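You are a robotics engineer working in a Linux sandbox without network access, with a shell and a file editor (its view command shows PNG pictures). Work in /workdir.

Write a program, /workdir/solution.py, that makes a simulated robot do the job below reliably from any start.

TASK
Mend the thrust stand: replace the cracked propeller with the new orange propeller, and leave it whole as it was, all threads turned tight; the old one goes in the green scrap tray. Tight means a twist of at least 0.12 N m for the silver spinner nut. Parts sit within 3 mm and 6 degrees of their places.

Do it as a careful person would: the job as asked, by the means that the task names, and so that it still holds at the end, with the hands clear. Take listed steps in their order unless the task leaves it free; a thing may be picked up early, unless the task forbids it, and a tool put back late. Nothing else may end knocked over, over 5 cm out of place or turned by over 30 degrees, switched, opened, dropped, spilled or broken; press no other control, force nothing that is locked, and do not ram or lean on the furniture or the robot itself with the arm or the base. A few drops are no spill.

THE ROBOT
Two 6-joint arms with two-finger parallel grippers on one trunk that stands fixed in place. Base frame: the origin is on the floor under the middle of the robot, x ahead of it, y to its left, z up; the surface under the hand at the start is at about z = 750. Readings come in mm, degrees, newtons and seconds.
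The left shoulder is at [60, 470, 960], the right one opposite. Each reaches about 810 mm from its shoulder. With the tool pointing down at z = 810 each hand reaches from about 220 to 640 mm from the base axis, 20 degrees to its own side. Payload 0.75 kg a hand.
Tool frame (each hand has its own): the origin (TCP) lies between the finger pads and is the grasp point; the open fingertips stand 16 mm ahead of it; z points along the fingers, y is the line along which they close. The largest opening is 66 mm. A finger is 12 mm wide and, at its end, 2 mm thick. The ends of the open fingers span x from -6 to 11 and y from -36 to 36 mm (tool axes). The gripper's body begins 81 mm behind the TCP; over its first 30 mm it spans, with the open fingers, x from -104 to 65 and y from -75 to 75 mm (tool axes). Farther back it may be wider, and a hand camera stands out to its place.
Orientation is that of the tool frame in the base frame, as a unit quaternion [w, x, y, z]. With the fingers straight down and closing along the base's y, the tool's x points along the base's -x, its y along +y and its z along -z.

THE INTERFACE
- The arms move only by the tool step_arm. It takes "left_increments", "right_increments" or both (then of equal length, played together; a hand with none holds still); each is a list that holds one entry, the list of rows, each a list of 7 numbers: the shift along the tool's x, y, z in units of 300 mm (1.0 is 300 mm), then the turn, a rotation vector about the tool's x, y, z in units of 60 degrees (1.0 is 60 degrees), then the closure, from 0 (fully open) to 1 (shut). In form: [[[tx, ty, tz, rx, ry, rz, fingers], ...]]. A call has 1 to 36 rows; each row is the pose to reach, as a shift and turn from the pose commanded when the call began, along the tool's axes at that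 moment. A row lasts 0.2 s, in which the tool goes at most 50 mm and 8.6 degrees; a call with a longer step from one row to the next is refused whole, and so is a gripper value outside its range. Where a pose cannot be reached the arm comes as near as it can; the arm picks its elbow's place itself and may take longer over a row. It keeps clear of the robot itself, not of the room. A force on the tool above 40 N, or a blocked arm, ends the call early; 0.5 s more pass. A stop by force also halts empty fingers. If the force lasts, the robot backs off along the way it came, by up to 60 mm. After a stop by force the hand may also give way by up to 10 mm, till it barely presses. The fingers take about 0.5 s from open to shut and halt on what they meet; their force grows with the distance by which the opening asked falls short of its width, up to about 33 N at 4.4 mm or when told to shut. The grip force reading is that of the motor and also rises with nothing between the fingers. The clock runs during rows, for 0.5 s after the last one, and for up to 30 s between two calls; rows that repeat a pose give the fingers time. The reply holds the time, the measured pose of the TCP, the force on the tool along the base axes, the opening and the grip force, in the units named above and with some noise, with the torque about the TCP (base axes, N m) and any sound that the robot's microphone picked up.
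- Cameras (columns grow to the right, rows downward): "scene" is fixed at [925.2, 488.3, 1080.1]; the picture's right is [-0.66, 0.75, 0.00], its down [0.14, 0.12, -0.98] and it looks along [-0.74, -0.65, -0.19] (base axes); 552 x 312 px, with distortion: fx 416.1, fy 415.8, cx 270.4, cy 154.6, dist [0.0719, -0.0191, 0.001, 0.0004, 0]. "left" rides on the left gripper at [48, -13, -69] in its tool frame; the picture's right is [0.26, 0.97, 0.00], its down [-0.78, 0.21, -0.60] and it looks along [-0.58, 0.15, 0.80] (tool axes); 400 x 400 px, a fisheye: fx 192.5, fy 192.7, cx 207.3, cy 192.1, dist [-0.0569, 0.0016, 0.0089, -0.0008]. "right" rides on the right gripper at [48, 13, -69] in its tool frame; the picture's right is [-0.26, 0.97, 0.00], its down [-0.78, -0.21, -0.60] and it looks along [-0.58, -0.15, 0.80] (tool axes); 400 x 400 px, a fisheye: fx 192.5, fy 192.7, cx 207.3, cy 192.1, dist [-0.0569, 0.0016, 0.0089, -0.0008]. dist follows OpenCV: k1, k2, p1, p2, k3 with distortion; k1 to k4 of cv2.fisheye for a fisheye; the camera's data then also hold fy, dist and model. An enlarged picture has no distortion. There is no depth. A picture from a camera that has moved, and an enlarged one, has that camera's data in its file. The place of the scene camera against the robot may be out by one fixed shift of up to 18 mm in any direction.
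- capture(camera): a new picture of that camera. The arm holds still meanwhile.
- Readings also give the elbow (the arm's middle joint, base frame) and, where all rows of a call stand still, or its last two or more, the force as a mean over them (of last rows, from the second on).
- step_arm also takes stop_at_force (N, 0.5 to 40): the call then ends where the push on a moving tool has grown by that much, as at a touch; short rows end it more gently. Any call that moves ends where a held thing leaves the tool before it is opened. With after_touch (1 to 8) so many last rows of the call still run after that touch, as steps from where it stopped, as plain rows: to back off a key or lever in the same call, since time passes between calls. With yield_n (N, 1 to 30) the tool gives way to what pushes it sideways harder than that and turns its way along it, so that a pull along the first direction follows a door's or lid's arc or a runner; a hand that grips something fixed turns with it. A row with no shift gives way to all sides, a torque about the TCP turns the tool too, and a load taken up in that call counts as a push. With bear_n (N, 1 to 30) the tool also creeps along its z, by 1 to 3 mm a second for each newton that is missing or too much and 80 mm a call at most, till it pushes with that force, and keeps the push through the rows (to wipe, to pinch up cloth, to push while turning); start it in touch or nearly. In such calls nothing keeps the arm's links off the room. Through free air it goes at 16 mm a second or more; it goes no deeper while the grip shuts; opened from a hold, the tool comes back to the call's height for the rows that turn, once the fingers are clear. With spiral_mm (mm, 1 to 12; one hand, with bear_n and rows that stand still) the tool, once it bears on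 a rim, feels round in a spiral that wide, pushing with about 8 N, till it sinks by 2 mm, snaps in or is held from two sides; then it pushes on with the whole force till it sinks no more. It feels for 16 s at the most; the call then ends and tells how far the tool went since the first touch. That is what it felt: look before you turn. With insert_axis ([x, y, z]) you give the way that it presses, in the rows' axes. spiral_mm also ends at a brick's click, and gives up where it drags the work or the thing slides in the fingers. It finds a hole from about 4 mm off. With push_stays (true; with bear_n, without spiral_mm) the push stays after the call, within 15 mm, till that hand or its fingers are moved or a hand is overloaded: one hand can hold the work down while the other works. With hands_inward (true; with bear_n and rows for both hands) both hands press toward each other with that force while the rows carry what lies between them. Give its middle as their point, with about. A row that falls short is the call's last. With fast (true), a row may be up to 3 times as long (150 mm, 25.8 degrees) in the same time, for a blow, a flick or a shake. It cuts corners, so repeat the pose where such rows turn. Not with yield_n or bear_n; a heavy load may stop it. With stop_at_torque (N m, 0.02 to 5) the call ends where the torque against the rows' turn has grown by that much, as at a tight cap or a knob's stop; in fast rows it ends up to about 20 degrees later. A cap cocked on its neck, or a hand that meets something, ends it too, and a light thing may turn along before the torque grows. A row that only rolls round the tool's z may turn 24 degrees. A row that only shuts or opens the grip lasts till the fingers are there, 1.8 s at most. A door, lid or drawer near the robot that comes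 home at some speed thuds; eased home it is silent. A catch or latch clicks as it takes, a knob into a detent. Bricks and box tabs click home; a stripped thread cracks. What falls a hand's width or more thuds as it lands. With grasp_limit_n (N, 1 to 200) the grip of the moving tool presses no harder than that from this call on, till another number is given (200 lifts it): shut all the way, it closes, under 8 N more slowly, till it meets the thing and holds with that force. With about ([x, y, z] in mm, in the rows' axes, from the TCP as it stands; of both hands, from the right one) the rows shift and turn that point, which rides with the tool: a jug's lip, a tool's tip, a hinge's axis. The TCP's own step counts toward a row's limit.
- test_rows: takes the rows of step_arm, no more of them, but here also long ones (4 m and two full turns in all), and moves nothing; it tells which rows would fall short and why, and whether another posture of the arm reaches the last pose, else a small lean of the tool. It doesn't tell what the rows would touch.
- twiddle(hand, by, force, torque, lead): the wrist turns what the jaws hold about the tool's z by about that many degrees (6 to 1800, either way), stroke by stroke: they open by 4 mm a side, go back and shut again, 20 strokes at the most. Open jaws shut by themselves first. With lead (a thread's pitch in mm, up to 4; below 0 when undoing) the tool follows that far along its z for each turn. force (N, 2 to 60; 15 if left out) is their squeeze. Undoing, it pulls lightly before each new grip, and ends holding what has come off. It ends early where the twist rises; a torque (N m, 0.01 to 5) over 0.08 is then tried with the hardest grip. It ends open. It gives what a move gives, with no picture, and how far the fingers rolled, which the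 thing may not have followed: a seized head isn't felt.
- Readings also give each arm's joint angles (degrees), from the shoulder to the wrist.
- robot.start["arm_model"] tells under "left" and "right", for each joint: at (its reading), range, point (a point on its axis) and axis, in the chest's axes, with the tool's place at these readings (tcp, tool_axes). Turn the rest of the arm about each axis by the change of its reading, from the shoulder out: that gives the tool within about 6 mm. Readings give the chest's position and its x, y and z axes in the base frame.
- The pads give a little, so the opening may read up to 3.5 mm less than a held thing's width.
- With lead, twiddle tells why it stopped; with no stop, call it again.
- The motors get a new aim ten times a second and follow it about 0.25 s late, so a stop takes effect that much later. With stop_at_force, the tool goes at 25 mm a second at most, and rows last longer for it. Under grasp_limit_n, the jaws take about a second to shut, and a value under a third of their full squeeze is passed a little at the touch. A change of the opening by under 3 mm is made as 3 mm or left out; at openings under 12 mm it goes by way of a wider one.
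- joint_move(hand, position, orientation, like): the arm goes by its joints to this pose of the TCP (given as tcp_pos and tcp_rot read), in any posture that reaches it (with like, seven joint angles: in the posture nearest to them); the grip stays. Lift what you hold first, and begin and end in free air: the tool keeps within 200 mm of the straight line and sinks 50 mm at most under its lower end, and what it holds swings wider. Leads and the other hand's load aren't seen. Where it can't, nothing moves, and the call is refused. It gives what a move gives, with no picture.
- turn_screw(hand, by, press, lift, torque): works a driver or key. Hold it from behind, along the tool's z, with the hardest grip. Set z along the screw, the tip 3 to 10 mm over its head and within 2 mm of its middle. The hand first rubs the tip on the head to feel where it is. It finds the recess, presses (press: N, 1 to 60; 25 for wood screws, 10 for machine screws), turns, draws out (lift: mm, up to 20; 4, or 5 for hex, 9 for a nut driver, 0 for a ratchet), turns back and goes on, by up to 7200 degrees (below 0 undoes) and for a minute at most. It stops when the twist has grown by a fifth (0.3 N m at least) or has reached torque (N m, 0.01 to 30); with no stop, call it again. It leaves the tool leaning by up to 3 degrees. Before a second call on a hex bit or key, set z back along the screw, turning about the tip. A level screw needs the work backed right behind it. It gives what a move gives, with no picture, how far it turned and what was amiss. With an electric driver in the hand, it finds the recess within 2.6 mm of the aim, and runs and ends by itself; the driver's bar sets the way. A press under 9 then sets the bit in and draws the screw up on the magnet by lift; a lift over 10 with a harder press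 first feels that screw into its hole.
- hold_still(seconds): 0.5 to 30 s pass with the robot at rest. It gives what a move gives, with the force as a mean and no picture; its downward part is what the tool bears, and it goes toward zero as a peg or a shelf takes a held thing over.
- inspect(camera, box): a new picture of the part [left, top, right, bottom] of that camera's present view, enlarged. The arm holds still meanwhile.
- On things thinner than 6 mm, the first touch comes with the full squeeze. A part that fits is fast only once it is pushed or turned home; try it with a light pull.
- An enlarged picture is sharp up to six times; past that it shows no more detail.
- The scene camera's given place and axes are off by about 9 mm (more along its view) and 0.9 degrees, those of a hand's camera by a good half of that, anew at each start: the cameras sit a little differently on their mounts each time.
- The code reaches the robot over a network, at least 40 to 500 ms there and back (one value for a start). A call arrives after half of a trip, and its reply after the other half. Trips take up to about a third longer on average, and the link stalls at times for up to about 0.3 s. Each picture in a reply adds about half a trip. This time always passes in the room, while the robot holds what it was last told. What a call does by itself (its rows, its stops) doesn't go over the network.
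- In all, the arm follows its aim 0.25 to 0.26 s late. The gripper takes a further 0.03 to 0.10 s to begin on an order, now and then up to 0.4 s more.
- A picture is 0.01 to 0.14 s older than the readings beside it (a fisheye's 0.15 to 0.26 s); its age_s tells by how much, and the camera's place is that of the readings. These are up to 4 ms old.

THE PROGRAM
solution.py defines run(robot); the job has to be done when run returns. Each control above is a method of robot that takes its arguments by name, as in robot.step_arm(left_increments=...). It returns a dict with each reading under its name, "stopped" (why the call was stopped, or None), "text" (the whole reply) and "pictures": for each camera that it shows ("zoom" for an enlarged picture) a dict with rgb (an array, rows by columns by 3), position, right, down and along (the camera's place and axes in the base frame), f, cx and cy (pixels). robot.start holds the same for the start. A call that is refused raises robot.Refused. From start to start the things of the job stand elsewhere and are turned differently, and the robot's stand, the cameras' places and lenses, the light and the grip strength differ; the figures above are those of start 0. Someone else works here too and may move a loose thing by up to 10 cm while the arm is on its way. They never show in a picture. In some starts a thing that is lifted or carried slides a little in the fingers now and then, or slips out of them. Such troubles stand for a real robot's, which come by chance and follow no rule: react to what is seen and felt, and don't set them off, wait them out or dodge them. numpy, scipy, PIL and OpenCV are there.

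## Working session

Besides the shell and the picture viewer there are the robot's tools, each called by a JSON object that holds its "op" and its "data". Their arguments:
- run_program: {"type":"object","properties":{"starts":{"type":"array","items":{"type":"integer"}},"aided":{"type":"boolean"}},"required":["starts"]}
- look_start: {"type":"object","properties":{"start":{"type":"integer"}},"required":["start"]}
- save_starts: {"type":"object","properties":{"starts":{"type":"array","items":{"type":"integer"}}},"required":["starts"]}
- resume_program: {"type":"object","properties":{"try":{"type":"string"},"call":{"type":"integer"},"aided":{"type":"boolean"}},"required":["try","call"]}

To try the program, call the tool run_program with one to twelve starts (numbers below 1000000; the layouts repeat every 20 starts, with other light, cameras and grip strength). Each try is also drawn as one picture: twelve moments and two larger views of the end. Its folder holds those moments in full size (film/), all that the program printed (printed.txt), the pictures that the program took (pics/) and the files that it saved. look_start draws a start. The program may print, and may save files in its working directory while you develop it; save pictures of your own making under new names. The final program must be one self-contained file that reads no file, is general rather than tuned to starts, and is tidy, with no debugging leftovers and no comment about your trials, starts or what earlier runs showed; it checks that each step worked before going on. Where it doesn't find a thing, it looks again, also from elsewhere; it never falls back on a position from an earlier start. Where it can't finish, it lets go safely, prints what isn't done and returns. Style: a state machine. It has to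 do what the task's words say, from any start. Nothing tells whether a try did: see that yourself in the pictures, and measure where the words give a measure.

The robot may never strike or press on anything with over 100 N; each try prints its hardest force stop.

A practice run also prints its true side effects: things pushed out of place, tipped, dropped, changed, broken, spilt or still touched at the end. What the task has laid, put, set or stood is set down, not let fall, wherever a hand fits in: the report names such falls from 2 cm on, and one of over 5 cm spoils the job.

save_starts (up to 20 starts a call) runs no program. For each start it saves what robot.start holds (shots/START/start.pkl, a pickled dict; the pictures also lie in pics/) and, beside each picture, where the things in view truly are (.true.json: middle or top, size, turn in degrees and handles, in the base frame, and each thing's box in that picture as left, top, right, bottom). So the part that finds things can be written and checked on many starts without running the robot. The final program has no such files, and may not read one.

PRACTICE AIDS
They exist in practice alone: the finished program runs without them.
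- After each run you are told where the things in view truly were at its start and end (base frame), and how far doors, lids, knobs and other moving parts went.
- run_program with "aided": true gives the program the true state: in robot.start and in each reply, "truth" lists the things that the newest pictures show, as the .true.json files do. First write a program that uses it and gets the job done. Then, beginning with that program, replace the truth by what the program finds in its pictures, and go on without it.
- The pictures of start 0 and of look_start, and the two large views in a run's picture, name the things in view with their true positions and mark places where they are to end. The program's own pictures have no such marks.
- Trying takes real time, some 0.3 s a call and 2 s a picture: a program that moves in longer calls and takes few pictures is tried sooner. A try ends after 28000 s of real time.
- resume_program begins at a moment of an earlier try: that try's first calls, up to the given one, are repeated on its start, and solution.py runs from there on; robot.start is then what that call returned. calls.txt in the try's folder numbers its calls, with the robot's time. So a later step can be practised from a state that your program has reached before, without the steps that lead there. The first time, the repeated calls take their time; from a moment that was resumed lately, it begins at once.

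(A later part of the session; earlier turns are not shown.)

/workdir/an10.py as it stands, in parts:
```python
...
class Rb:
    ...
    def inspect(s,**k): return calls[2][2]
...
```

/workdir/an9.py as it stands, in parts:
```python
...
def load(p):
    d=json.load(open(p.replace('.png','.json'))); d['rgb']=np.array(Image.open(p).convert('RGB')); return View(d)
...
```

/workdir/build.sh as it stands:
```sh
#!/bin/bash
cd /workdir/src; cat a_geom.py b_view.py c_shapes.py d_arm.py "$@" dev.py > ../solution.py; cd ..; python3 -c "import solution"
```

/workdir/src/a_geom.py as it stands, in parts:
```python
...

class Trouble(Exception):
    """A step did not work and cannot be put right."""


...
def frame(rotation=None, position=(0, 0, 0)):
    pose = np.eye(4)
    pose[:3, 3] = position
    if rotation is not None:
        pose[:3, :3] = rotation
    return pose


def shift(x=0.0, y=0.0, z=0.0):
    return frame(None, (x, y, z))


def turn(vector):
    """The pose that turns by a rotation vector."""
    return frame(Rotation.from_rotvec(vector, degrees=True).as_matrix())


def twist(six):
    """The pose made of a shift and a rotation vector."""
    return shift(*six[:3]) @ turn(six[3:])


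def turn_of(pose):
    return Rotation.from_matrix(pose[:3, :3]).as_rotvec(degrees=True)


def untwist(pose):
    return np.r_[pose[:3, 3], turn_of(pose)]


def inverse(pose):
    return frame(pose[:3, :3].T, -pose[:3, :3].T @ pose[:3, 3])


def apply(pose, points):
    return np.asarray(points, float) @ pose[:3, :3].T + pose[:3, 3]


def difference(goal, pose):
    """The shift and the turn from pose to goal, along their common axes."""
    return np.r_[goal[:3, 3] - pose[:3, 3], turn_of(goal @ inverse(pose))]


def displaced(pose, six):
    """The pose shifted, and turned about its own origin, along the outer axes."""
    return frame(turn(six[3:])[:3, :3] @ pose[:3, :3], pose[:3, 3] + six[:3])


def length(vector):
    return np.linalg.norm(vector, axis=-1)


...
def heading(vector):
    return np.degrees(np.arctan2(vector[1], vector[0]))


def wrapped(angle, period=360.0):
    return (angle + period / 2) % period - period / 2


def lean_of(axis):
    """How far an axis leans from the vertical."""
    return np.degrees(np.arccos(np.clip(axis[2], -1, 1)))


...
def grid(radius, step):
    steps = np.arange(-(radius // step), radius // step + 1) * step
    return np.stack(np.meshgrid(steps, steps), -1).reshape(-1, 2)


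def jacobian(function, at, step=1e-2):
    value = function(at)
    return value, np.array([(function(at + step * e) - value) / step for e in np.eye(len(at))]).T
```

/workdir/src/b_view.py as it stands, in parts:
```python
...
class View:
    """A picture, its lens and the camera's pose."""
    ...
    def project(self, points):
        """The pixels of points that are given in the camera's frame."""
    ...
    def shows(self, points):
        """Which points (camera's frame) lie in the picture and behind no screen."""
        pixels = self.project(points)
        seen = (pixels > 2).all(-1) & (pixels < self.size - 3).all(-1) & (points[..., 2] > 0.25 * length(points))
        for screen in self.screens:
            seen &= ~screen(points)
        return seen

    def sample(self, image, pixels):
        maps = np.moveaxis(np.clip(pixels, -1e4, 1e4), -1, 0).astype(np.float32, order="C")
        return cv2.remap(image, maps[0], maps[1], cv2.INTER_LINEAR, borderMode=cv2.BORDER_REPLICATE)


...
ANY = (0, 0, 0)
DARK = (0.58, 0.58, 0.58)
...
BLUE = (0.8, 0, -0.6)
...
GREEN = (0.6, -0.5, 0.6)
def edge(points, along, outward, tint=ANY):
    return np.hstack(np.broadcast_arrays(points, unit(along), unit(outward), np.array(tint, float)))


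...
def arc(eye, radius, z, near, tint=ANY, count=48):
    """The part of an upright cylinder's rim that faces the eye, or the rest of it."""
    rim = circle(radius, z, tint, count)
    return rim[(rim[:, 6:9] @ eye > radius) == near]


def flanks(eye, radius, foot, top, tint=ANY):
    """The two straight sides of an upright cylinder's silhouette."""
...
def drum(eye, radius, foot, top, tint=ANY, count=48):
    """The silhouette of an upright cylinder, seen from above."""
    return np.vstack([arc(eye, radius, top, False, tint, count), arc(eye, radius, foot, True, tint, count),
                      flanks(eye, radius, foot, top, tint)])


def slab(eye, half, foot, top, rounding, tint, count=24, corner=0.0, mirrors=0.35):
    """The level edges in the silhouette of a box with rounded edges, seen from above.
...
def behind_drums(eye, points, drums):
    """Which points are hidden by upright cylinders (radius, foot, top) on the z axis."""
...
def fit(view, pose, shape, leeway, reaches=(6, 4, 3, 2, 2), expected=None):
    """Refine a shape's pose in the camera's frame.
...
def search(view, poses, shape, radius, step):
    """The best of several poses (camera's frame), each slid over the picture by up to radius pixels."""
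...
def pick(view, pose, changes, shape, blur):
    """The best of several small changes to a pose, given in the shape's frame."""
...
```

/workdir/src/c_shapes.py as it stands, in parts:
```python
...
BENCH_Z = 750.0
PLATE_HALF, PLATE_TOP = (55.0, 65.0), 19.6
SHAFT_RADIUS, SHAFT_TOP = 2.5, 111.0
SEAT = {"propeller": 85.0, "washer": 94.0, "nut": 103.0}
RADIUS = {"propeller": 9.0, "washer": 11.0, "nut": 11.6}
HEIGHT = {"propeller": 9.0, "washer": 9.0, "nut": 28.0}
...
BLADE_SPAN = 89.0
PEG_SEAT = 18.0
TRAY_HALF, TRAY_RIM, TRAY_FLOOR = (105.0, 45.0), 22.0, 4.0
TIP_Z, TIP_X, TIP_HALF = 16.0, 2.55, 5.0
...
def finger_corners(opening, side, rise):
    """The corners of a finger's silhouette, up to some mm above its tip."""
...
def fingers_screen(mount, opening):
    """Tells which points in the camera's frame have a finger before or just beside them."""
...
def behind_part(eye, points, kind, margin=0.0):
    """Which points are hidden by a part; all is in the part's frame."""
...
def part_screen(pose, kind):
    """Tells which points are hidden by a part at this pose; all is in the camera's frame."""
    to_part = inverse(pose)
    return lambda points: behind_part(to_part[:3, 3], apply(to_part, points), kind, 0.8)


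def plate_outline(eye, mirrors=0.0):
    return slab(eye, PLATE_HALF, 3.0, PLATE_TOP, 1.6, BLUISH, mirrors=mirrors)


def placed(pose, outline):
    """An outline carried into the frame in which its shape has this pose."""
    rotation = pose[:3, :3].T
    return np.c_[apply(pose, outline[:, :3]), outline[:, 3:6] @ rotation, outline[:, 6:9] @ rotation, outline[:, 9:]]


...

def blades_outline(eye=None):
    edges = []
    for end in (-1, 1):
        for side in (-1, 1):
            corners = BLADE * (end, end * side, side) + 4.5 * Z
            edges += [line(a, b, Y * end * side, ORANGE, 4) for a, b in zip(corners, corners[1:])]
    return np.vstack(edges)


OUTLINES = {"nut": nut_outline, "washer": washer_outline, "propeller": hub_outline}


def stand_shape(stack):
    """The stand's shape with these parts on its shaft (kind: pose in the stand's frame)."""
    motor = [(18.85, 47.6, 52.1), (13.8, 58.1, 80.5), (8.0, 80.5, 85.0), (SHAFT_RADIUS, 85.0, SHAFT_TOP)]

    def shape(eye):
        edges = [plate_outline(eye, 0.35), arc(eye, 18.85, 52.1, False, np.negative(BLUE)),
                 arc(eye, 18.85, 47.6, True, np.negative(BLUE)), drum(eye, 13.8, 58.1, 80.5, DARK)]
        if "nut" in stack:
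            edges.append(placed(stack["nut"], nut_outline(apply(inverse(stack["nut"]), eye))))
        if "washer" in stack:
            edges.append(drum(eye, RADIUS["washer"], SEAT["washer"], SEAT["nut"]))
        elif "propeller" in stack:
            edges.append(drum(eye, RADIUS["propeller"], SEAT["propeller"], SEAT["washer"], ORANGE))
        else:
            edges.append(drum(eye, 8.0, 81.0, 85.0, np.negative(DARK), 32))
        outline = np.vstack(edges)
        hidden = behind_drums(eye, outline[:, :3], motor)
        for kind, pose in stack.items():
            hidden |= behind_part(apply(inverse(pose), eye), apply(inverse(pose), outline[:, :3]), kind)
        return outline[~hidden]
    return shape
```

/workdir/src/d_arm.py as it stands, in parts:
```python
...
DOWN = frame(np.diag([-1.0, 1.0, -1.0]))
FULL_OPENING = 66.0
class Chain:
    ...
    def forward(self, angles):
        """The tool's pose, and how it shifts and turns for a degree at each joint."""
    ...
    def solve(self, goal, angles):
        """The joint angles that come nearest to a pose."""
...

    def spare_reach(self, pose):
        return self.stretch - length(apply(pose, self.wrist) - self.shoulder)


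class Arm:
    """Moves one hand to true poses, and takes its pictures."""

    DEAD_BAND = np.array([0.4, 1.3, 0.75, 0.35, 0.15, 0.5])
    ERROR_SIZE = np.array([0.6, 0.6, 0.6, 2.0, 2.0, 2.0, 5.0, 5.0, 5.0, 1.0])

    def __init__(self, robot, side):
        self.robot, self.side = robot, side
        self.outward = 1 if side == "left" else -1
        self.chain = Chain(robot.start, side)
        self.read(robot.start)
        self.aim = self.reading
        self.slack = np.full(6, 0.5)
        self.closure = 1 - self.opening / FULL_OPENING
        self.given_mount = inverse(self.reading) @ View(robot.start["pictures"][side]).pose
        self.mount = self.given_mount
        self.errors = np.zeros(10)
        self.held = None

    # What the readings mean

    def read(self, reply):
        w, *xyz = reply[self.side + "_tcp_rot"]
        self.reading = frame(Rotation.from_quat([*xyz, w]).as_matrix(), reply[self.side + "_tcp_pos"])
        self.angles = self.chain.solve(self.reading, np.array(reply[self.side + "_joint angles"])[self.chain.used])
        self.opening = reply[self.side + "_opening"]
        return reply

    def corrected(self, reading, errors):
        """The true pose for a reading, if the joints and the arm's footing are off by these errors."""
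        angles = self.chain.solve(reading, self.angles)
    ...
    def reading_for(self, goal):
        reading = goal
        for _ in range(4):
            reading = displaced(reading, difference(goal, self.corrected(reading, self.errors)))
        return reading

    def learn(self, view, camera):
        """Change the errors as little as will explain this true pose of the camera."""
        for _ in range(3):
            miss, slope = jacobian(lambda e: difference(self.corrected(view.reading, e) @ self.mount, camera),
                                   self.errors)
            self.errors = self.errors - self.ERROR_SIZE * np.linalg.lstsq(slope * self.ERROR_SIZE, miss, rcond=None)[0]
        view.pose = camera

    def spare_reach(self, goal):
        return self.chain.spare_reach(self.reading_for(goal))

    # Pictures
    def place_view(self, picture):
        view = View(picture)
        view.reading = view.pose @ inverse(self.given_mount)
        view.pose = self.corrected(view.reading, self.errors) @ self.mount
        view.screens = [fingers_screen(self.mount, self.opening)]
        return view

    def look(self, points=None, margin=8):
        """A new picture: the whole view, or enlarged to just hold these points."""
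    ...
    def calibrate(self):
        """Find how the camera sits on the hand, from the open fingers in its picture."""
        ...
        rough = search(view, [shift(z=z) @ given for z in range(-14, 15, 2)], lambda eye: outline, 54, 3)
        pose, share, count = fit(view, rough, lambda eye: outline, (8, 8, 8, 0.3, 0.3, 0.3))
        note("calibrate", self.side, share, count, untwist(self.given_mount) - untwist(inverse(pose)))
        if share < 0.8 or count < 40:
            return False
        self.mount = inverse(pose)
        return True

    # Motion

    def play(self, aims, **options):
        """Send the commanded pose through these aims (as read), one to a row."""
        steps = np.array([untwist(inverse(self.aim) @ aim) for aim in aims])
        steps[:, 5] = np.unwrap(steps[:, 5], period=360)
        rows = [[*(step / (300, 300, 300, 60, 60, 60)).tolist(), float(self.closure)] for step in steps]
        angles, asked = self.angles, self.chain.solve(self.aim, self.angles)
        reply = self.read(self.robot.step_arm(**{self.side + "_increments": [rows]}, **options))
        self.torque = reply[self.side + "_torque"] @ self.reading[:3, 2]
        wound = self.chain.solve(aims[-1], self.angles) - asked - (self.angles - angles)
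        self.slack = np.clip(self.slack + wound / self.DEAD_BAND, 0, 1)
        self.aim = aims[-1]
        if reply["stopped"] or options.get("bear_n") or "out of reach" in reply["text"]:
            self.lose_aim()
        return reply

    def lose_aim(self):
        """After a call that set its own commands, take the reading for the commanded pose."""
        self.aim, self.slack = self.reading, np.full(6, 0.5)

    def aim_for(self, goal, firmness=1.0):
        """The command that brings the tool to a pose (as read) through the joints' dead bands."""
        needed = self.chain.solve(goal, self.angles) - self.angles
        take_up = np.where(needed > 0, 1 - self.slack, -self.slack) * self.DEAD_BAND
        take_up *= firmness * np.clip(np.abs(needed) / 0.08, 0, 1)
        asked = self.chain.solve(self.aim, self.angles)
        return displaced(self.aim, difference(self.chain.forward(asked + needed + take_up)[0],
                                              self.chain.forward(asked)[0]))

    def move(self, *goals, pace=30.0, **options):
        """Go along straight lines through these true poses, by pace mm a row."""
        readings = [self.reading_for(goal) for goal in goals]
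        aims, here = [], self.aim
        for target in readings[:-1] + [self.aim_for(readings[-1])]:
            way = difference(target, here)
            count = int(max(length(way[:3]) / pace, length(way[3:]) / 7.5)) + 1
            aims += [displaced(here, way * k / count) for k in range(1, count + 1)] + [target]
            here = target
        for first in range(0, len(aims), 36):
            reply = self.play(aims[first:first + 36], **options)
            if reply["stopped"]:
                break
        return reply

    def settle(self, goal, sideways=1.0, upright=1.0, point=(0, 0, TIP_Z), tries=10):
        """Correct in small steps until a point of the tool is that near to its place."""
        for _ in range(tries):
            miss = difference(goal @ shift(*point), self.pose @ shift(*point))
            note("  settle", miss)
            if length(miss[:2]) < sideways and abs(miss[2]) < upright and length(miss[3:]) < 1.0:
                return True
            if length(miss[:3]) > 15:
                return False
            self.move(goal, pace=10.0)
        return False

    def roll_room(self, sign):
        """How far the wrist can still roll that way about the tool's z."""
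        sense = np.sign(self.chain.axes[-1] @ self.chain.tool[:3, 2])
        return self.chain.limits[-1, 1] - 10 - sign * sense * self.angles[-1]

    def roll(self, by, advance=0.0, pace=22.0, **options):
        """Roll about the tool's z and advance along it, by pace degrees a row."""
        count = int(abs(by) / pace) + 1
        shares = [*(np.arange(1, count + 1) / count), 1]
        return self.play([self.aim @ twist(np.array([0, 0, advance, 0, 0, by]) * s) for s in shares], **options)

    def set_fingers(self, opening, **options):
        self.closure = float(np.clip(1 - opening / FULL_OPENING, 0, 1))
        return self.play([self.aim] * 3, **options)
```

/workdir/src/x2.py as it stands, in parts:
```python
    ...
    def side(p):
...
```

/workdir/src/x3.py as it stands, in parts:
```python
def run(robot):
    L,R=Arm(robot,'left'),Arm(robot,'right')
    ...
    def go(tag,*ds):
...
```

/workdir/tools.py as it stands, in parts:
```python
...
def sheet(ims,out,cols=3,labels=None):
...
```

View /workdir/tmp/m.png

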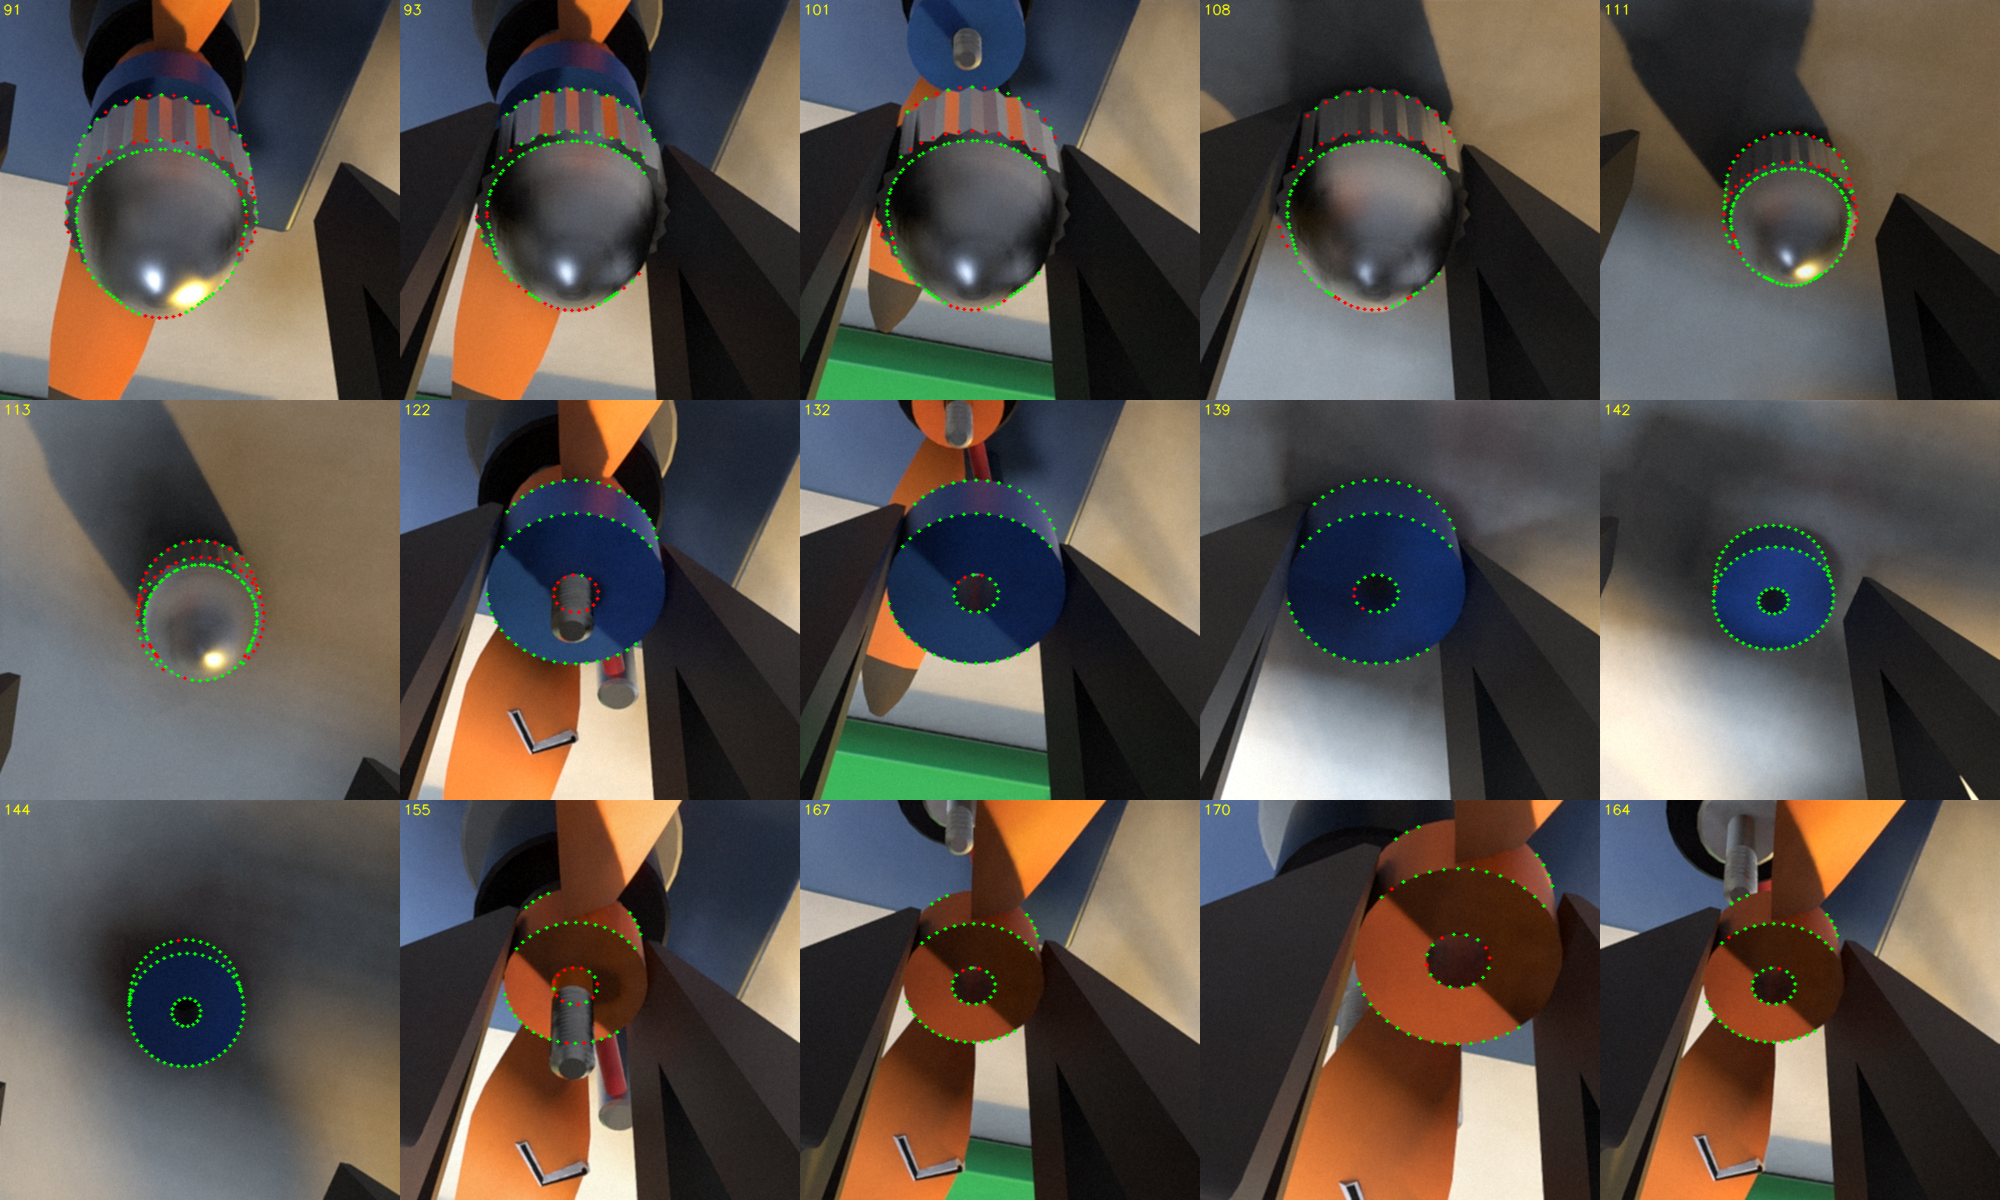

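```bash
cd /workdir && cat > src/c2_find.py <<'E'


# ---------------------------------------------------------------- finding things from afar
# A picture is laid flat on the level of a thing's top and searched for its plan by colour.

def ramp(value, low, high):
    return np.clip((value - low) / (high - low), 0, 1)


def orangeness(red, green, blue):
    return ramp(red - green, 0.22, 0.4) * ramp(green - blue, 0.15, 0.35)


def greenness(red, green, blue):
    return ramp(green - np.maximum(red, blue), 0.1, 0.3)


def slatiness(red, green, blue):
    return ramp(blue - red - 0.3 * (green - np.median(green)), 0.1, 0.6) * ramp(blue - green, -0.05, 0.1)


def blueness(red, green, blue):
    return ramp(blue - red, 0.55, 0.9) * ramp(blue - green, 0.25, 0.5)


def roughness(red, green, blue):
    """Fine detail that runs every way, as on the nut but not at a shadow's edge."""
    fine = cv2.GaussianBlur(green, (0, 0), 0.8) - cv2.GaussianBlur(green, (0, 0), 2.0)
    slopes = np.gradient(fine)
    xx, xy, yy = (cv2.GaussianBlur(slopes[i] * slopes[j], (0, 0), 2.5) for i, j in ((0, 0), (0, 1), (1, 1)))
    weakest = np.sqrt(np.maximum(xx + yy - np.hypot(xx - yy, 2 * xy), 0) / 2)
    return ramp(weakest / np.median(weakest[weakest > 0]), 2, 6)


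def box_plan(half):
    return lambda x, y: np.maximum(np.abs(x) - half[0], np.abs(y) - half[1])


def disc_plan(radius):
    return lambda x, y: np.hypot(x, y) - radius


def blades_plan(x, y):
    return np.maximum(np.abs(y) - np.interp(np.abs(x), (0, 14, 45, 89), (9, 5, 9, 4)), np.abs(x) - BLADE_SPAN)


def lay_flat(view, middle, radius, step):
    """The points of a level square, the picture's colours there (as logarithms) and which of them it shows."""
    steps = np.arange(-(radius // step), radius // step + 1) * step
    points = middle + np.stack(np.broadcast_arrays(steps[:, None], steps, 0), -1)
    local = apply(inverse(view.pose), points)
    colours = view.sample(cv2.GaussianBlur(view.rgb, (0, 0), 0.7), view.project(local))
    seen = view.shows(local.reshape(-1, 3)).reshape(points.shape[:2]) & (local[..., 2] > 0.5 * length(local))
    return points, np.moveaxis(np.log(colours + 8), -1, 0), seen


def match(view, middle, radius, step, colour, plan, size, shunned=()):
    """The level pose near middle at which a plan best covers a colour, and its score (up to 1).

    plan(x, y) tells how far a point lies outside the thing; size is the thing's largest radius.
    shunned lists other things of that colour, as (place, distance to keep from it).
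    """
    points, colours, seen = lay_flat(view, middle, radius + size, step)
    image = (colour(*colours) * seen).astype(np.float32)
    allowed = length(points - middle) <= radius
    for place, distance in shunned:
        allowed &= length(points[..., :2] - place[:2]) > distance
    band = max(0.15 * size, 6)
    steps = np.arange(-((size + band) // step), (size + band) // step + 1) * step
    offsets = np.stack(np.broadcast_arrays(steps[:, None], steps, 0), -1)
    best = (None, 0.0)
    for yaw in np.arange(-90, 90, 3 if size > 20 else 180):
        outside = plan(*np.moveaxis(apply(turn(Z * -yaw), offsets), -1, 0)[:2])
        inner, outer = ramp(-outside, -step / 2, step / 2), (outside > step / 2) & (outside < band)
        kernel = (inner / inner.sum() - outer / outer.sum()).astype(np.float32)
        scores = cv2.filter2D(image, -1, kernel, borderType=cv2.BORDER_CONSTANT) * allowed
        if scores.max() > best[1]:
            best = (shift(*points.reshape(-1, 3)[scores.argmax()]) @ turn(Z * yaw), scores.max())
    return best
E
sed -i 's/c_shapes.py d_arm.py/c_shapes.py c2_find.py d_arm.py/' build.sh; ./build.sh x0.py x3.py; cat > an12.py <<'E'
from tools import *
import json,time
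for s in range(20):
    st=pickle.load(open(f'shots/{s}/start.pkl','rb'))
    T={}
    for f in glob.glob(f'shots/{s}/pics/*.true.json'):
        d=json.load(open(f)); d=d if isinstance(d,list) else d.get('things',d)
        for t in d:
            if 'centre' in t: T[t['name']]=t
    class Rb: start=st
    out=''
    t0=time.time()
    for side in('left','right'):
        A=Arm(Rb(),side); v=A.place_view(st['pictures'][side])
        S_=np.array(T['thrust stand']['centre'])
        for n,z,col,plan,size,yo,sh in(('thrust stand',19.6,slatiness,box_plan(PLATE_HALF),85,90,()),('green scrap tray',14,greenness,box_plan(TRAY_HALF),115,90,()),('new orange propeller',22.5,orangeness,blades_plan,89,0,[(S_,110)])):
            if (side,n[0]) in(('left','g'),('right','n')): continue
            p,sc=match(v,np.array([400,0,750+z]),380,3,col,plan,size,sh)
            e=length(p[:2,3]-T[n]['centre'][:2]); dy=wrapped(heading(p[:3,0])-T[n]['yaw']-yo,180)
            out+=f' | {side[0]} {n[:4]} {sc:.2f} {e:4.0f} {dy:4.0f}'
    print(s,out,'%.1fs'%(time.time()-t0))
E
python3 an12.py
```

```text
0  | l thru 0.11  346  -66 | l new  0.90    2   -6 | r thru 0.26   16   -3 | r gree 0.97    8    2 1.6s
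1  | l thru 0.23  364  -78 | l new  0.85   16   -3 | r thru 0.20   37   -3 | r gree 0.93   41   -2 1.6s
2  | l thru 0.24  389  -12 | l new  0.75   29   -1 | r thru 0.19   37   -3 | r gree 0.96   26    3 1.6s
3  | l thru 0.30  416  -12 | l new  0.74   17   -1 | r thru 0.32   12   -3 | r gree 0.98   14   -2 1.6s
4  | l thru 0.20    8   -6 | l new  0.78    7   -2 | r thru 0.35   22    6 | r gree 0.91   17    0 1.6s
5  | l thru 0.20  328  -78 | l new  0.73   20   -2 | r thru 0.08   22    6 | r gree 0.79   10    0 1.6s
6  | l thru 0.20  381  -78 | l new  0.85   15   -1 | r thru 0.17   16    3 | r gree 0.96   15    3 1.6s
7  | l thru 0.37  433   -9 | l new  0.88   28   -3 | r thru 0.36   26   -3 | r gree 0.94   20   -1 1.6s
8  | l thru 0.25  351  -78 | l new  0.72   15    1 | r thru 0.16   16    3 | r gree 0.97   14    1 1.6s
9  | l thru 0.31  409  -87 | l new  0.75   11   -2 | r thru 0.20   12    3 | r gree 0.94    4    0 1.6s
10  | l thru 0.20  365  -78 | l new  0.90   15    2 | r thru 0.42    9    3 | r gree 0.84    8    3 1.5s
11  | l thru 0.27  404  -12 | l new  0.87   10   -2 | r thru 0.27   35    0 | r gree 0.96   30    4 1.6s
12  | l thru 0.14  383  -84 | l new  0.77   12    4 | r thru 0.21    7   -3 | r gree 0.92    9   -3 1.5s
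13  | l thru 0.05   19  -12 | l new  0.69   22    4 | r thru 0.29   12    3 | r gree 0.89   15    6 1.6s
14  | l thru 0.29  431  -12 | l new  0.78   12    0 | r thru 0.16   15    3 | r gree 0.95   21    2 1.6s
15  | l thru 0.13  330  -63 | l new  0.80   21    0 | r thru 0.26   12   -3 | r gree 0.96   14    0 1.6s
16  | l thru 0.31  425   -3 | l new  0.80   16    2 | r thru 0.27   13   -6 | r gree 0.94   31   -5 1.6s
17  | l thru 0.23  369  -75 | l new  0.78   17   -4 | r thru 0.37   24   -3 | r gree 0.95   26   -1 1.6s
18  | l thru 0.17   16   -3 | l new  0.75   21   -2 | r thru 0.21   17   -3 | r gree 0.92   19   -1 1.6s
19  | l thru 0.23  409  -12 | l new  0.76   19    0 | r thru 0.23   12    3 | r gree 0.93    4    1 1.6s
```

```bash
cd /workdir && cat > an13.py <<'E'
from tools import *
import json,time
ims=[]
for s in range(0,20):
    st=pickle.load(open(f'shots/{s}/start.pkl','rb'))
    class Rb: start=st
    T={}
    for f in glob.glob(f'shots/{s}/pics/*.true.json'):
        d=json.load(open(f)); d=d if isinstance(d,list) else d.get('things',d)
        for t in d:
            if 'centre' in t: T[t['name']]=t
    for side in('left','right'):
        A=Arm(Rb(),side); v=A.place_view(st['pictures'][side]); S_=np.array(T['thrust stand']['centre']);S_[2]=769.6
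        pts,c,seen=lay_flat(v,S_,130,1.5)
        im=(np.exp(np.moveaxis(c,0,-1))-8).clip(0,255).astype(np.uint8); im[~seen]//=3
        ims.append(im)
        if side=='right':
            k=c[:,60:80,60:85].reshape(3,-1); m=np.median(k,1); b=np.median(c.reshape(3,-1),1); print(s,np.exp(m).round(),'b-r %.2f b-g %.2f dg %.2f'%(m[2]-m[0],m[2]-m[1],m[1]-b[1]),np.exp(b).round())
sheet(ims,'tmp/m.png',10)
E
python3 an13.py
```

```text
0 [ 77.  90. 114.] b-r 0.39 b-g 0.23 dg -0.57 [182. 159. 131.]
1 [125. 126. 118.] b-r -0.06 b-g -0.07 dg -0.35 [195. 179. 151.]
2 [67. 78. 98.] b-r 0.37 b-g 0.22 dg -0.62 [160. 147. 131.]
3 [ 80.  94. 120.] b-r 0.40 b-g 0.24 dg -0.41 [152. 142. 131.]
4 [ 90. 109. 141.] b-r 0.45 b-g 0.26 dg -0.40 [146. 161. 142.]
5 [ 88.  94. 109.] b-r 0.22 b-g 0.15 dg -0.42 [170. 143. 114.]
6 [121. 126. 143.] b-r 0.17 b-g 0.12 dg -0.39 [206. 186. 170.]
7 [ 83. 100. 137.] b-r 0.51 b-g 0.32 dg -0.52 [182. 169. 159.]
8 [ 80.  90. 110.] b-r 0.32 b-g 0.21 dg -0.54 [174. 154. 136.]
9 [ 70.  79. 101.] b-r 0.37 b-g 0.25 dg -0.41 [141. 119. 105.]
10 [ 72.  83. 102.] b-r 0.36 b-g 0.22 dg -0.53 [141. 140. 134.]
11 [ 87.  96. 116.] b-r 0.29 b-g 0.19 dg -0.56 [173. 168. 159.]
12 [ 77.  89. 113.] b-r 0.38 b-g 0.23 dg -0.59 [160. 162. 142.]
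13 [ 62.  75. 100.] b-r 0.48 b-g 0.29 dg -0.62 [152. 139. 122.]
14 [ 85.  92. 114.] b-r 0.30 b-g 0.21 dg -0.54 [184. 158. 137.]
15 [ 68.  79. 105.] b-r 0.42 b-g 0.28 dg -0.55 [158. 137. 127.]
16 [ 81.  93. 117.] b-r 0.37 b-g 0.23 dg -0.64 [193. 177. 150.]
17 [ 62.  78. 107.] b-r 0.55 b-g 0.31 dg -0.68 [165. 155. 147.]
18 [108. 125. 162.] b-r 0.41 b-g 0.26 dg -0.52 [229. 210. 191.]
19 [ 76.  85. 104.] b-r 0.31 b-g 0.20 dg -0.63 [172. 159. 143.]
```

View /workdir/tmp/m.png

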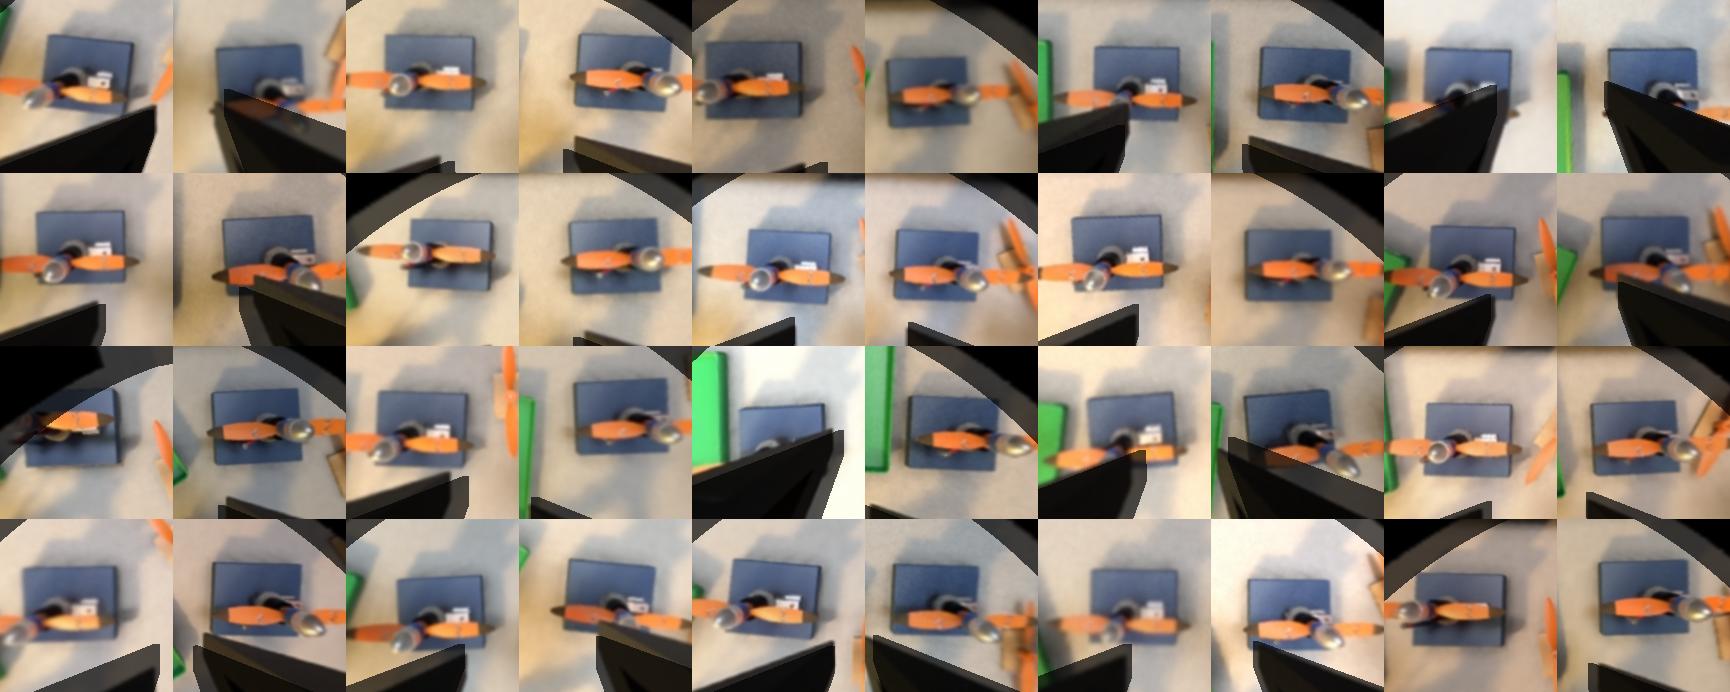

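```bash
cd /workdir && python3 - <<'E'
s=open('src/c2_find.py').read()
s=s.replace("ramp(blue - red - 0.3 * (green - np.median(green)), 0.1, 0.6) * ramp(blue - green, -0.05, 0.1)","ramp(blue - red, 0.17, 0.37) * ramp(blue - green, 0.05, 0.18)")
s=s.replace("0.5 * length(local)","0.42 * length(local)")
open('src/c2_find.py','w').write(s)
E
./build.sh x0.py x3.py; python3 an12.py | cut -c1-30,56-82
```

```text
0  | l thru 0.35   19   -6 | lthru 0.41   16   -3 | r gre
1  | l thru 0.23  364  -78 | lthru 0.33   37   -3 | r gre
2  | l thru 0.26  389  -12 | lthru 0.31   37   -3 | r gre
3  | l thru 0.40   19   -3 | lthru 0.60   12   -3 | r gre
4  | l thru 0.39   13   -3 | lthru 0.50   22    6 | r gre
5  | l thru 0.23  331  -78 | lthru 0.21   29  -12 | r gre
6  | l thru 0.23  384  -78 | lthru 0.32   16    3 | r gre
7  | l thru 0.55   17   -6 | lthru 0.53   23   -3 | r gre
8  | l thru 0.25  351  -78 | lthru 0.31   16    3 | r gre
9  | l thru 0.36  411  -84 | lthru 0.40   12    0 | r gre
10  | l thru 0.43   22    3 |  thru 0.61    9    3 | r gr
11  | l thru 0.30  407  -12 |  thru 0.52   35    0 | r gr
12  | l thru 0.39   14  -12 |  thru 0.50    7   -3 | r gr
13  | l thru 0.15   29   12 |  thru 0.48   19    3 | r gr
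14  | l thru 0.29  431  -12 |  thru 0.26   15    3 | r gr
15  | l thru 0.40   23    0 |  thru 0.50   12   -3 | r gr
16  | l thru 0.46   19    3 |  thru 0.39   17   -3 | r gr
17  | l thru 0.51   12   -6 |  thru 0.52   24   -3 | r gr
18  | l thru 0.29   16   -3 |  thru 0.42   15   -3 | r gr
19  | l thru 0.27  409  -12 |  thru 0.44   12    3 | r gr
```

```bash
cd /workdir && python3 - <<'E'
s=open('src/d_arm.py').read()
a=s.index('    # Motion')
s=s[:a]+'''    # Motion
    # A joint only moves once its command is half a dead band beyond it, plus a bias that
    # comes from gravity. The bias is followed while the hand moves freely.

    def play(self, aims, free=True, **options):
        """Send the commanded pose through these aims (as read), one to a row."""
        steps = np.array([untwist(inverse(self.aim) @ aim) for aim in aims])
        steps[:, 5] = np.unwrap(steps[:, 5], period=360)
        rows = [[*(step / (300, 300, 300, 60, 60, 60)).tolist(), float(self.closure)] for step in steps]
        reply = self.read(self.robot.step_arm(**{self.side + "_increments": [rows]}, **options))
        self.aim = aims[-1]
        if reply["stopped"] or "out of reach" in reply["text"]:
            self.aim, free = self.reading, True
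        if free:
            lead = self.lead()
            self.bias = np.clip(self.bias, lead - self.DEAD_BAND / 2, lead + self.DEAD_BAND / 2)
        return reply["stopped"]

    def lead(self):
        """How far each joint's command is ahead of the joint."""
        return self.chain.solve(self.aim, self.angles) - self.angles

    def aim_for(self, goal, way=None):
        """The command that brings the tool to a pose (as read); way is the turn that each joint is making."""
        angles = self.chain.solve(goal, self.angles)
        way = angles - self.angles if way is None else way
        resting = np.clip(self.lead() - self.bias, -self.DEAD_BAND / 2, self.DEAD_BAND / 2)
        lead = resting + (np.sign(way) * self.DEAD_BAND / 2 - resting) * ramp(np.abs(way), 0.03, 0.1)
        return self.chain.forward(angles + self.bias + lead)[0]

    def move(self, *goals, pace=30.0, free=True):
        """Go along straight lines through these true poses, by pace mm a row."""
        readings = [self.reading_for(goal) for goal in goals]
        aims, here = [], self.aim
        for target in readings[:-1] + [self.aim_for(readings[-1])]:
            way = difference(target, here)
            count = int(max(length(way[:3]) / pace, length(way[3:]) / 7.5)) + 1
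            aims += [displaced(here, way * k / count) for k in range(1, count + 1)] + [target]
            here = target
        for first in range(0, len(aims), 36):
            stopped = self.play(aims[first:first + 36], free)
            if stopped:
                raise Mishap(f"the {self.side} arm was stopped: {stopped}")

    def miss(self, goal):
        """The way from the fingertips to where they would be at this pose."""
        return difference(goal @ shift(z=TIP_Z), self.pose @ shift(z=TIP_Z))

    def settle(self, goal, sideways=1.0, upright=1.0, tries=12):
        """Correct in small steps until the fingertips are that near to their place."""
        for _ in range(tries):
            miss = self.miss(goal)
            note("  settle", miss)
            if length(miss[:2]) < sideways and abs(miss[2]) < upright and length(miss[3:]) < 1.2:
                return True
            self.move(goal, pace=10.0)
        return False

    def creep(self, rise, step=2.0, give=4.0):
        """Go straight up or down in small steps. Tells whether nothing held the hand back by more than give."""
        start = self.pose
        way = self.chain.solve(self.reading_for(shift(z=rise) @ start), self.angles) - self.angles
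        way = np.where(np.abs(way) > 0.01 * abs(rise), np.sign(way), 0)
        count = int(np.ceil(abs(rise) / step))
        for k in range(1, count + 1):
            goal = shift(z=rise * k / count) @ start
            stopped = self.play([self.aim_for(self.reading_for(goal), way)] * 2, free=False)
            note("  creep", rise * k / count, self.miss(goal)[:3], self.force)
            if stopped:
                raise Mishap(f"the {self.side} arm was stopped: {stopped}")
            if self.miss(goal)[2] * np.sign(rise) > give:
                self.relax()
                return False
        return True

    def relax(self):
        """Stop pushing on what the hand touches."""
        self.play([self.aim_for(self.reading)] * 2, free=False)

    def roll_room(self, sign):
        """How far the wrist can still roll that way about the tool's z."""
        sense = np.sign(self.chain.axes[-1] @ self.chain.tool[:3, 2])
        return self.chain.limits[-1, 1] - 10 - sign * sense * self.angles[-1]

    def roll(self, by, advance=0.0, pace=22.0, **options):
        """Roll about the tool's z and advance along it, by pace degrees a row. Tells why it stopped, if it did."""
        count = int(abs(by) / pace) + 1
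        shares = [*(np.arange(1, count + 1) / count), 1]
        return self.play([self.aim @ twist(np.array([0, 0, advance, 0, 0, by]) * s) for s in shares], False, **options)

    def set_fingers(self, opening, **options):
        self.closure = float(np.clip(1 - opening / FULL_OPENING, 0, 1))
        self.play([self.aim] * 3, False, **options)
'''
s=s.replace("        self.slack = np.full(6, 0.5)\n","        self.bias = np.zeros(6)\n")
s=s.replace("DEAD_BAND = np.array([0.4, 1.3, 0.75, 0.35, 0.15, 0.5])","DEAD_BAND = np.array([0.45, 1.4, 0.5, 0.3, 0.2, 0.5])")
s=s.replace("""        self.opening = reply[self.side + "_opening"]
        return reply
""","""        self.opening = reply[self.side + "_opening"]
        self.force = np.array(reply[self.side + "_force"])
        self.torque = reply[self.side + "_torque"] @ self.reading[:3, 2]
        return reply
""")
s=s.replace("""    def spare_reach(self, goal):
        return self.chain.spare_reach(self.reading_for(goal))
""","""    def reach_test(self):
        \"\"\"A quick function that tells how much farther than a true pose the arm could reach.\"\"\"
        wrist, chain = self.chain.wrist, self.chain
        shoulder = chain.shoulder + apply(self.pose, wrist) - apply(self.reading, wrist)
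        return lambda goal: chain.stretch - length(apply(goal, wrist) - shoulder)
""")
s=s.replace("""
    def spare_reach(self, pose):
        return self.stretch - length(apply(pose, self.wrist) - self.shoulder)
""","")
s=s.replace("""        view.screens = [fingers_screen(self.mount, self.opening)]
""","""        view.screens = [fingers_screen(self.mount, self.opening)]
        if self.held:
            view.screens.append(part_screen(inverse(self.mount) @ self.held.pose, self.held.kind))
""")
s=s.replace("        self.held = None\n","        self.held = None\n        self.oriented = False\n")
open('src/d_arm.py','w').write(s)

s=open('src/a_geom.py').read()
s=s.replace('''class Trouble(Exception):
    """A step did not work and cannot be put right."""
''','''class Mishap(Exception):
    """A step did not work, but may if it is begun again."""
''')
s=s.replace('''def jacobian(''','''def ramp(value, low, high):
    return np.clip((value - low) / (high - low), 0, 1)


def jacobian(''')
open('src/a_geom.py','w').write(s)

s=open('src/c_shapes.py').read()
a=s.index('def blades_outline'); b=s.index('OUTLINES =')
s=s[:a]+'''def tray_outline(eye):
    return slab(eye, TRAY_HALF, 0.0, TRAY_RIM, 0.5, GREEN, corner=6.0, mirrors=0.0)


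'''+s[b:]
import re
s=re.sub(r'BLADE = np.array.*\n','',s)
a=s.index('def stand_shape')
s=s[:a]+'''def stand_shape(stack):
    """The stand's shape with these parts on its shaft (kind: pose in the stand's frame)."""
    motor = [(18.85, 47.6, 52.1), (13.8, 58.1, 80.5), (8.0, 80.5, 85.0), (SHAFT_RADIUS, 85.0, SHAFT_TOP)]

    def shape(eye):
        edges = [plate_outline(eye, 0.35), arc(eye, 18.85, 52.1, False, np.negative(BLUE)),
                 arc(eye, 18.85, 47.6, True, np.negative(BLUE)), drum(eye, 13.8, 58.1, 80.5, DARK),
                 drum(eye, 8.0, 81.0, 85.0, np.negative(DARK), 32),
                 flanks(eye, SHAFT_RADIUS, 95.0, SHAFT_TOP - 1), arc(eye, SHAFT_RADIUS, SHAFT_TOP - 1, False, ANY, 16)]
        edges += [placed(pose, OUTLINES[kind](apply(inverse(pose), eye))) for kind, pose in stack.items()
                  if kind != "nut"]
        outline = np.vstack(edges)
        hidden = behind_drums(eye, outline[:, :3], motor)
        for kind, pose in stack.items():
            hidden |= behind_part(apply(inverse(pose), eye), apply(inverse(pose), outline[:, :3]), kind)
        return outline[~hidden]
    return shape
'''
open('src/c_shapes.py','w').write(s)

s=open('src/c2_find.py').read()
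s=s.replace('''def ramp(value, low, high):
    return np.clip((value - low) / (high - low), 0, 1)


''','')
a=s.index('def lay_flat')
s=s[:a]+'''def square(radius, step):
    """The points of a level square, as rows by columns by 3."""
    steps = np.arange(-(radius // step), radius // step + 1) * step
    return np.stack(np.broadcast_arrays(steps[:, None], steps, 0.0), -1)


def lay_flat(view, points):
    """The picture's colours (as logarithms) at a square of points, and which of the points it shows."""
    local = apply(inverse(view.pose), points)
    colours = view.sample(cv2.GaussianBlur(view.rgb, (0, 0), 0.7), view.project(local))
    seen = view.shows(local.reshape(-1, 3)).reshape(points.shape[:2]) & (local[..., 2] > 0.42 * length(local))
    return np.moveaxis(np.log(colours + 8), -1, 0), seen


# For each kind of thing: its colour, its plan (how far a point lies outside it), its radius,
# the height at which that plan lies, and the score from which a match counts.
LOOKS = {"stand": (slatiness, box_plan(PLATE_HALF), 85, PLATE_TOP, 0.1),
         "tray": (greenness, box_plan(TRAY_HALF), 115, 16, 0.3),
         "propeller": (orangeness, blades_plan, BLADE_SPAN, 4.5, 0.25),
         "washer": (blueness, disc_plan(11), 11, 7, 0.3),
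         "nut": (roughness, disc_plan(12), 12, 12, 0.3)}


def match(view, kind, middle, radius, shunned=()):
    """The level pose, within radius of middle, in which a thing best fits the picture, and its score.

    shunned lists other things of the same colour, as (place, distance to keep from it).
    """
    colour, plan, size, height, needed = LOOKS[kind]
    step, band = (3.0, 14.0) if size > 20 else (1.0, 6.0)
    points = middle + square(radius + size, step)
    colours, seen = lay_flat(view, points + height * Z)
    image = (colour(*colours) * seen).astype(np.float32)
    allowed = length(points - middle) <= radius
    for place, distance in shunned:
        allowed &= length(points[..., :2] - place[:2]) > distance
    best = (None, needed)
    for yaw in np.arange(-90, 90, 3 if size > 20 else 180):
        outside = plan(*np.moveaxis(apply(turn(Z * -yaw), square(size + band, step)), -1, 0)[:2])
        inner, outer = ramp(-outside, -step / 2, step / 2), (outside > step / 2) & (outside < band)
        kernel = (inner / inner.sum() - outer / outer.sum()).astype(np.float32)
        scores = cv2.filter2D(image, -1, kernel, borderType=cv2.BORDER_CONSTANT) * allowed
        if scores.max() > best[1]:
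            best = (shift(*points.reshape(-1, 3)[scores.argmax()]) @ turn(Z * yaw), scores.max())
    note("match", kind, None if best[0] is None else untwist(best[0]), best[1])
    return best


def along_blades(view, pose):
    """A propeller's pose, turned about its hub onto the blades in the picture."""
    points = square(BLADE_SPAN, 1.0)
    x, y = points[..., 0], points[..., 1]
    for _ in range(3):
        colours, seen = lay_flat(view, apply(pose, points + 4.5 * Z))
        weights = orangeness(*colours) * (seen & seen[:, ::-1] & (np.abs(x) > 25) & (np.abs(y) < 0.2 * np.abs(x) + 12))
        pose = pose @ turn(Z * np.degrees((weights * x * y).sum() / max((weights * x * x).sum(), 1e5)))
    return pose


def clutter(view, point, radius=30):
    """The sharpest change of colour, per mm, on the bench round a point."""
    colours, seen = lay_flat(view, point + square(radius, 1.0))
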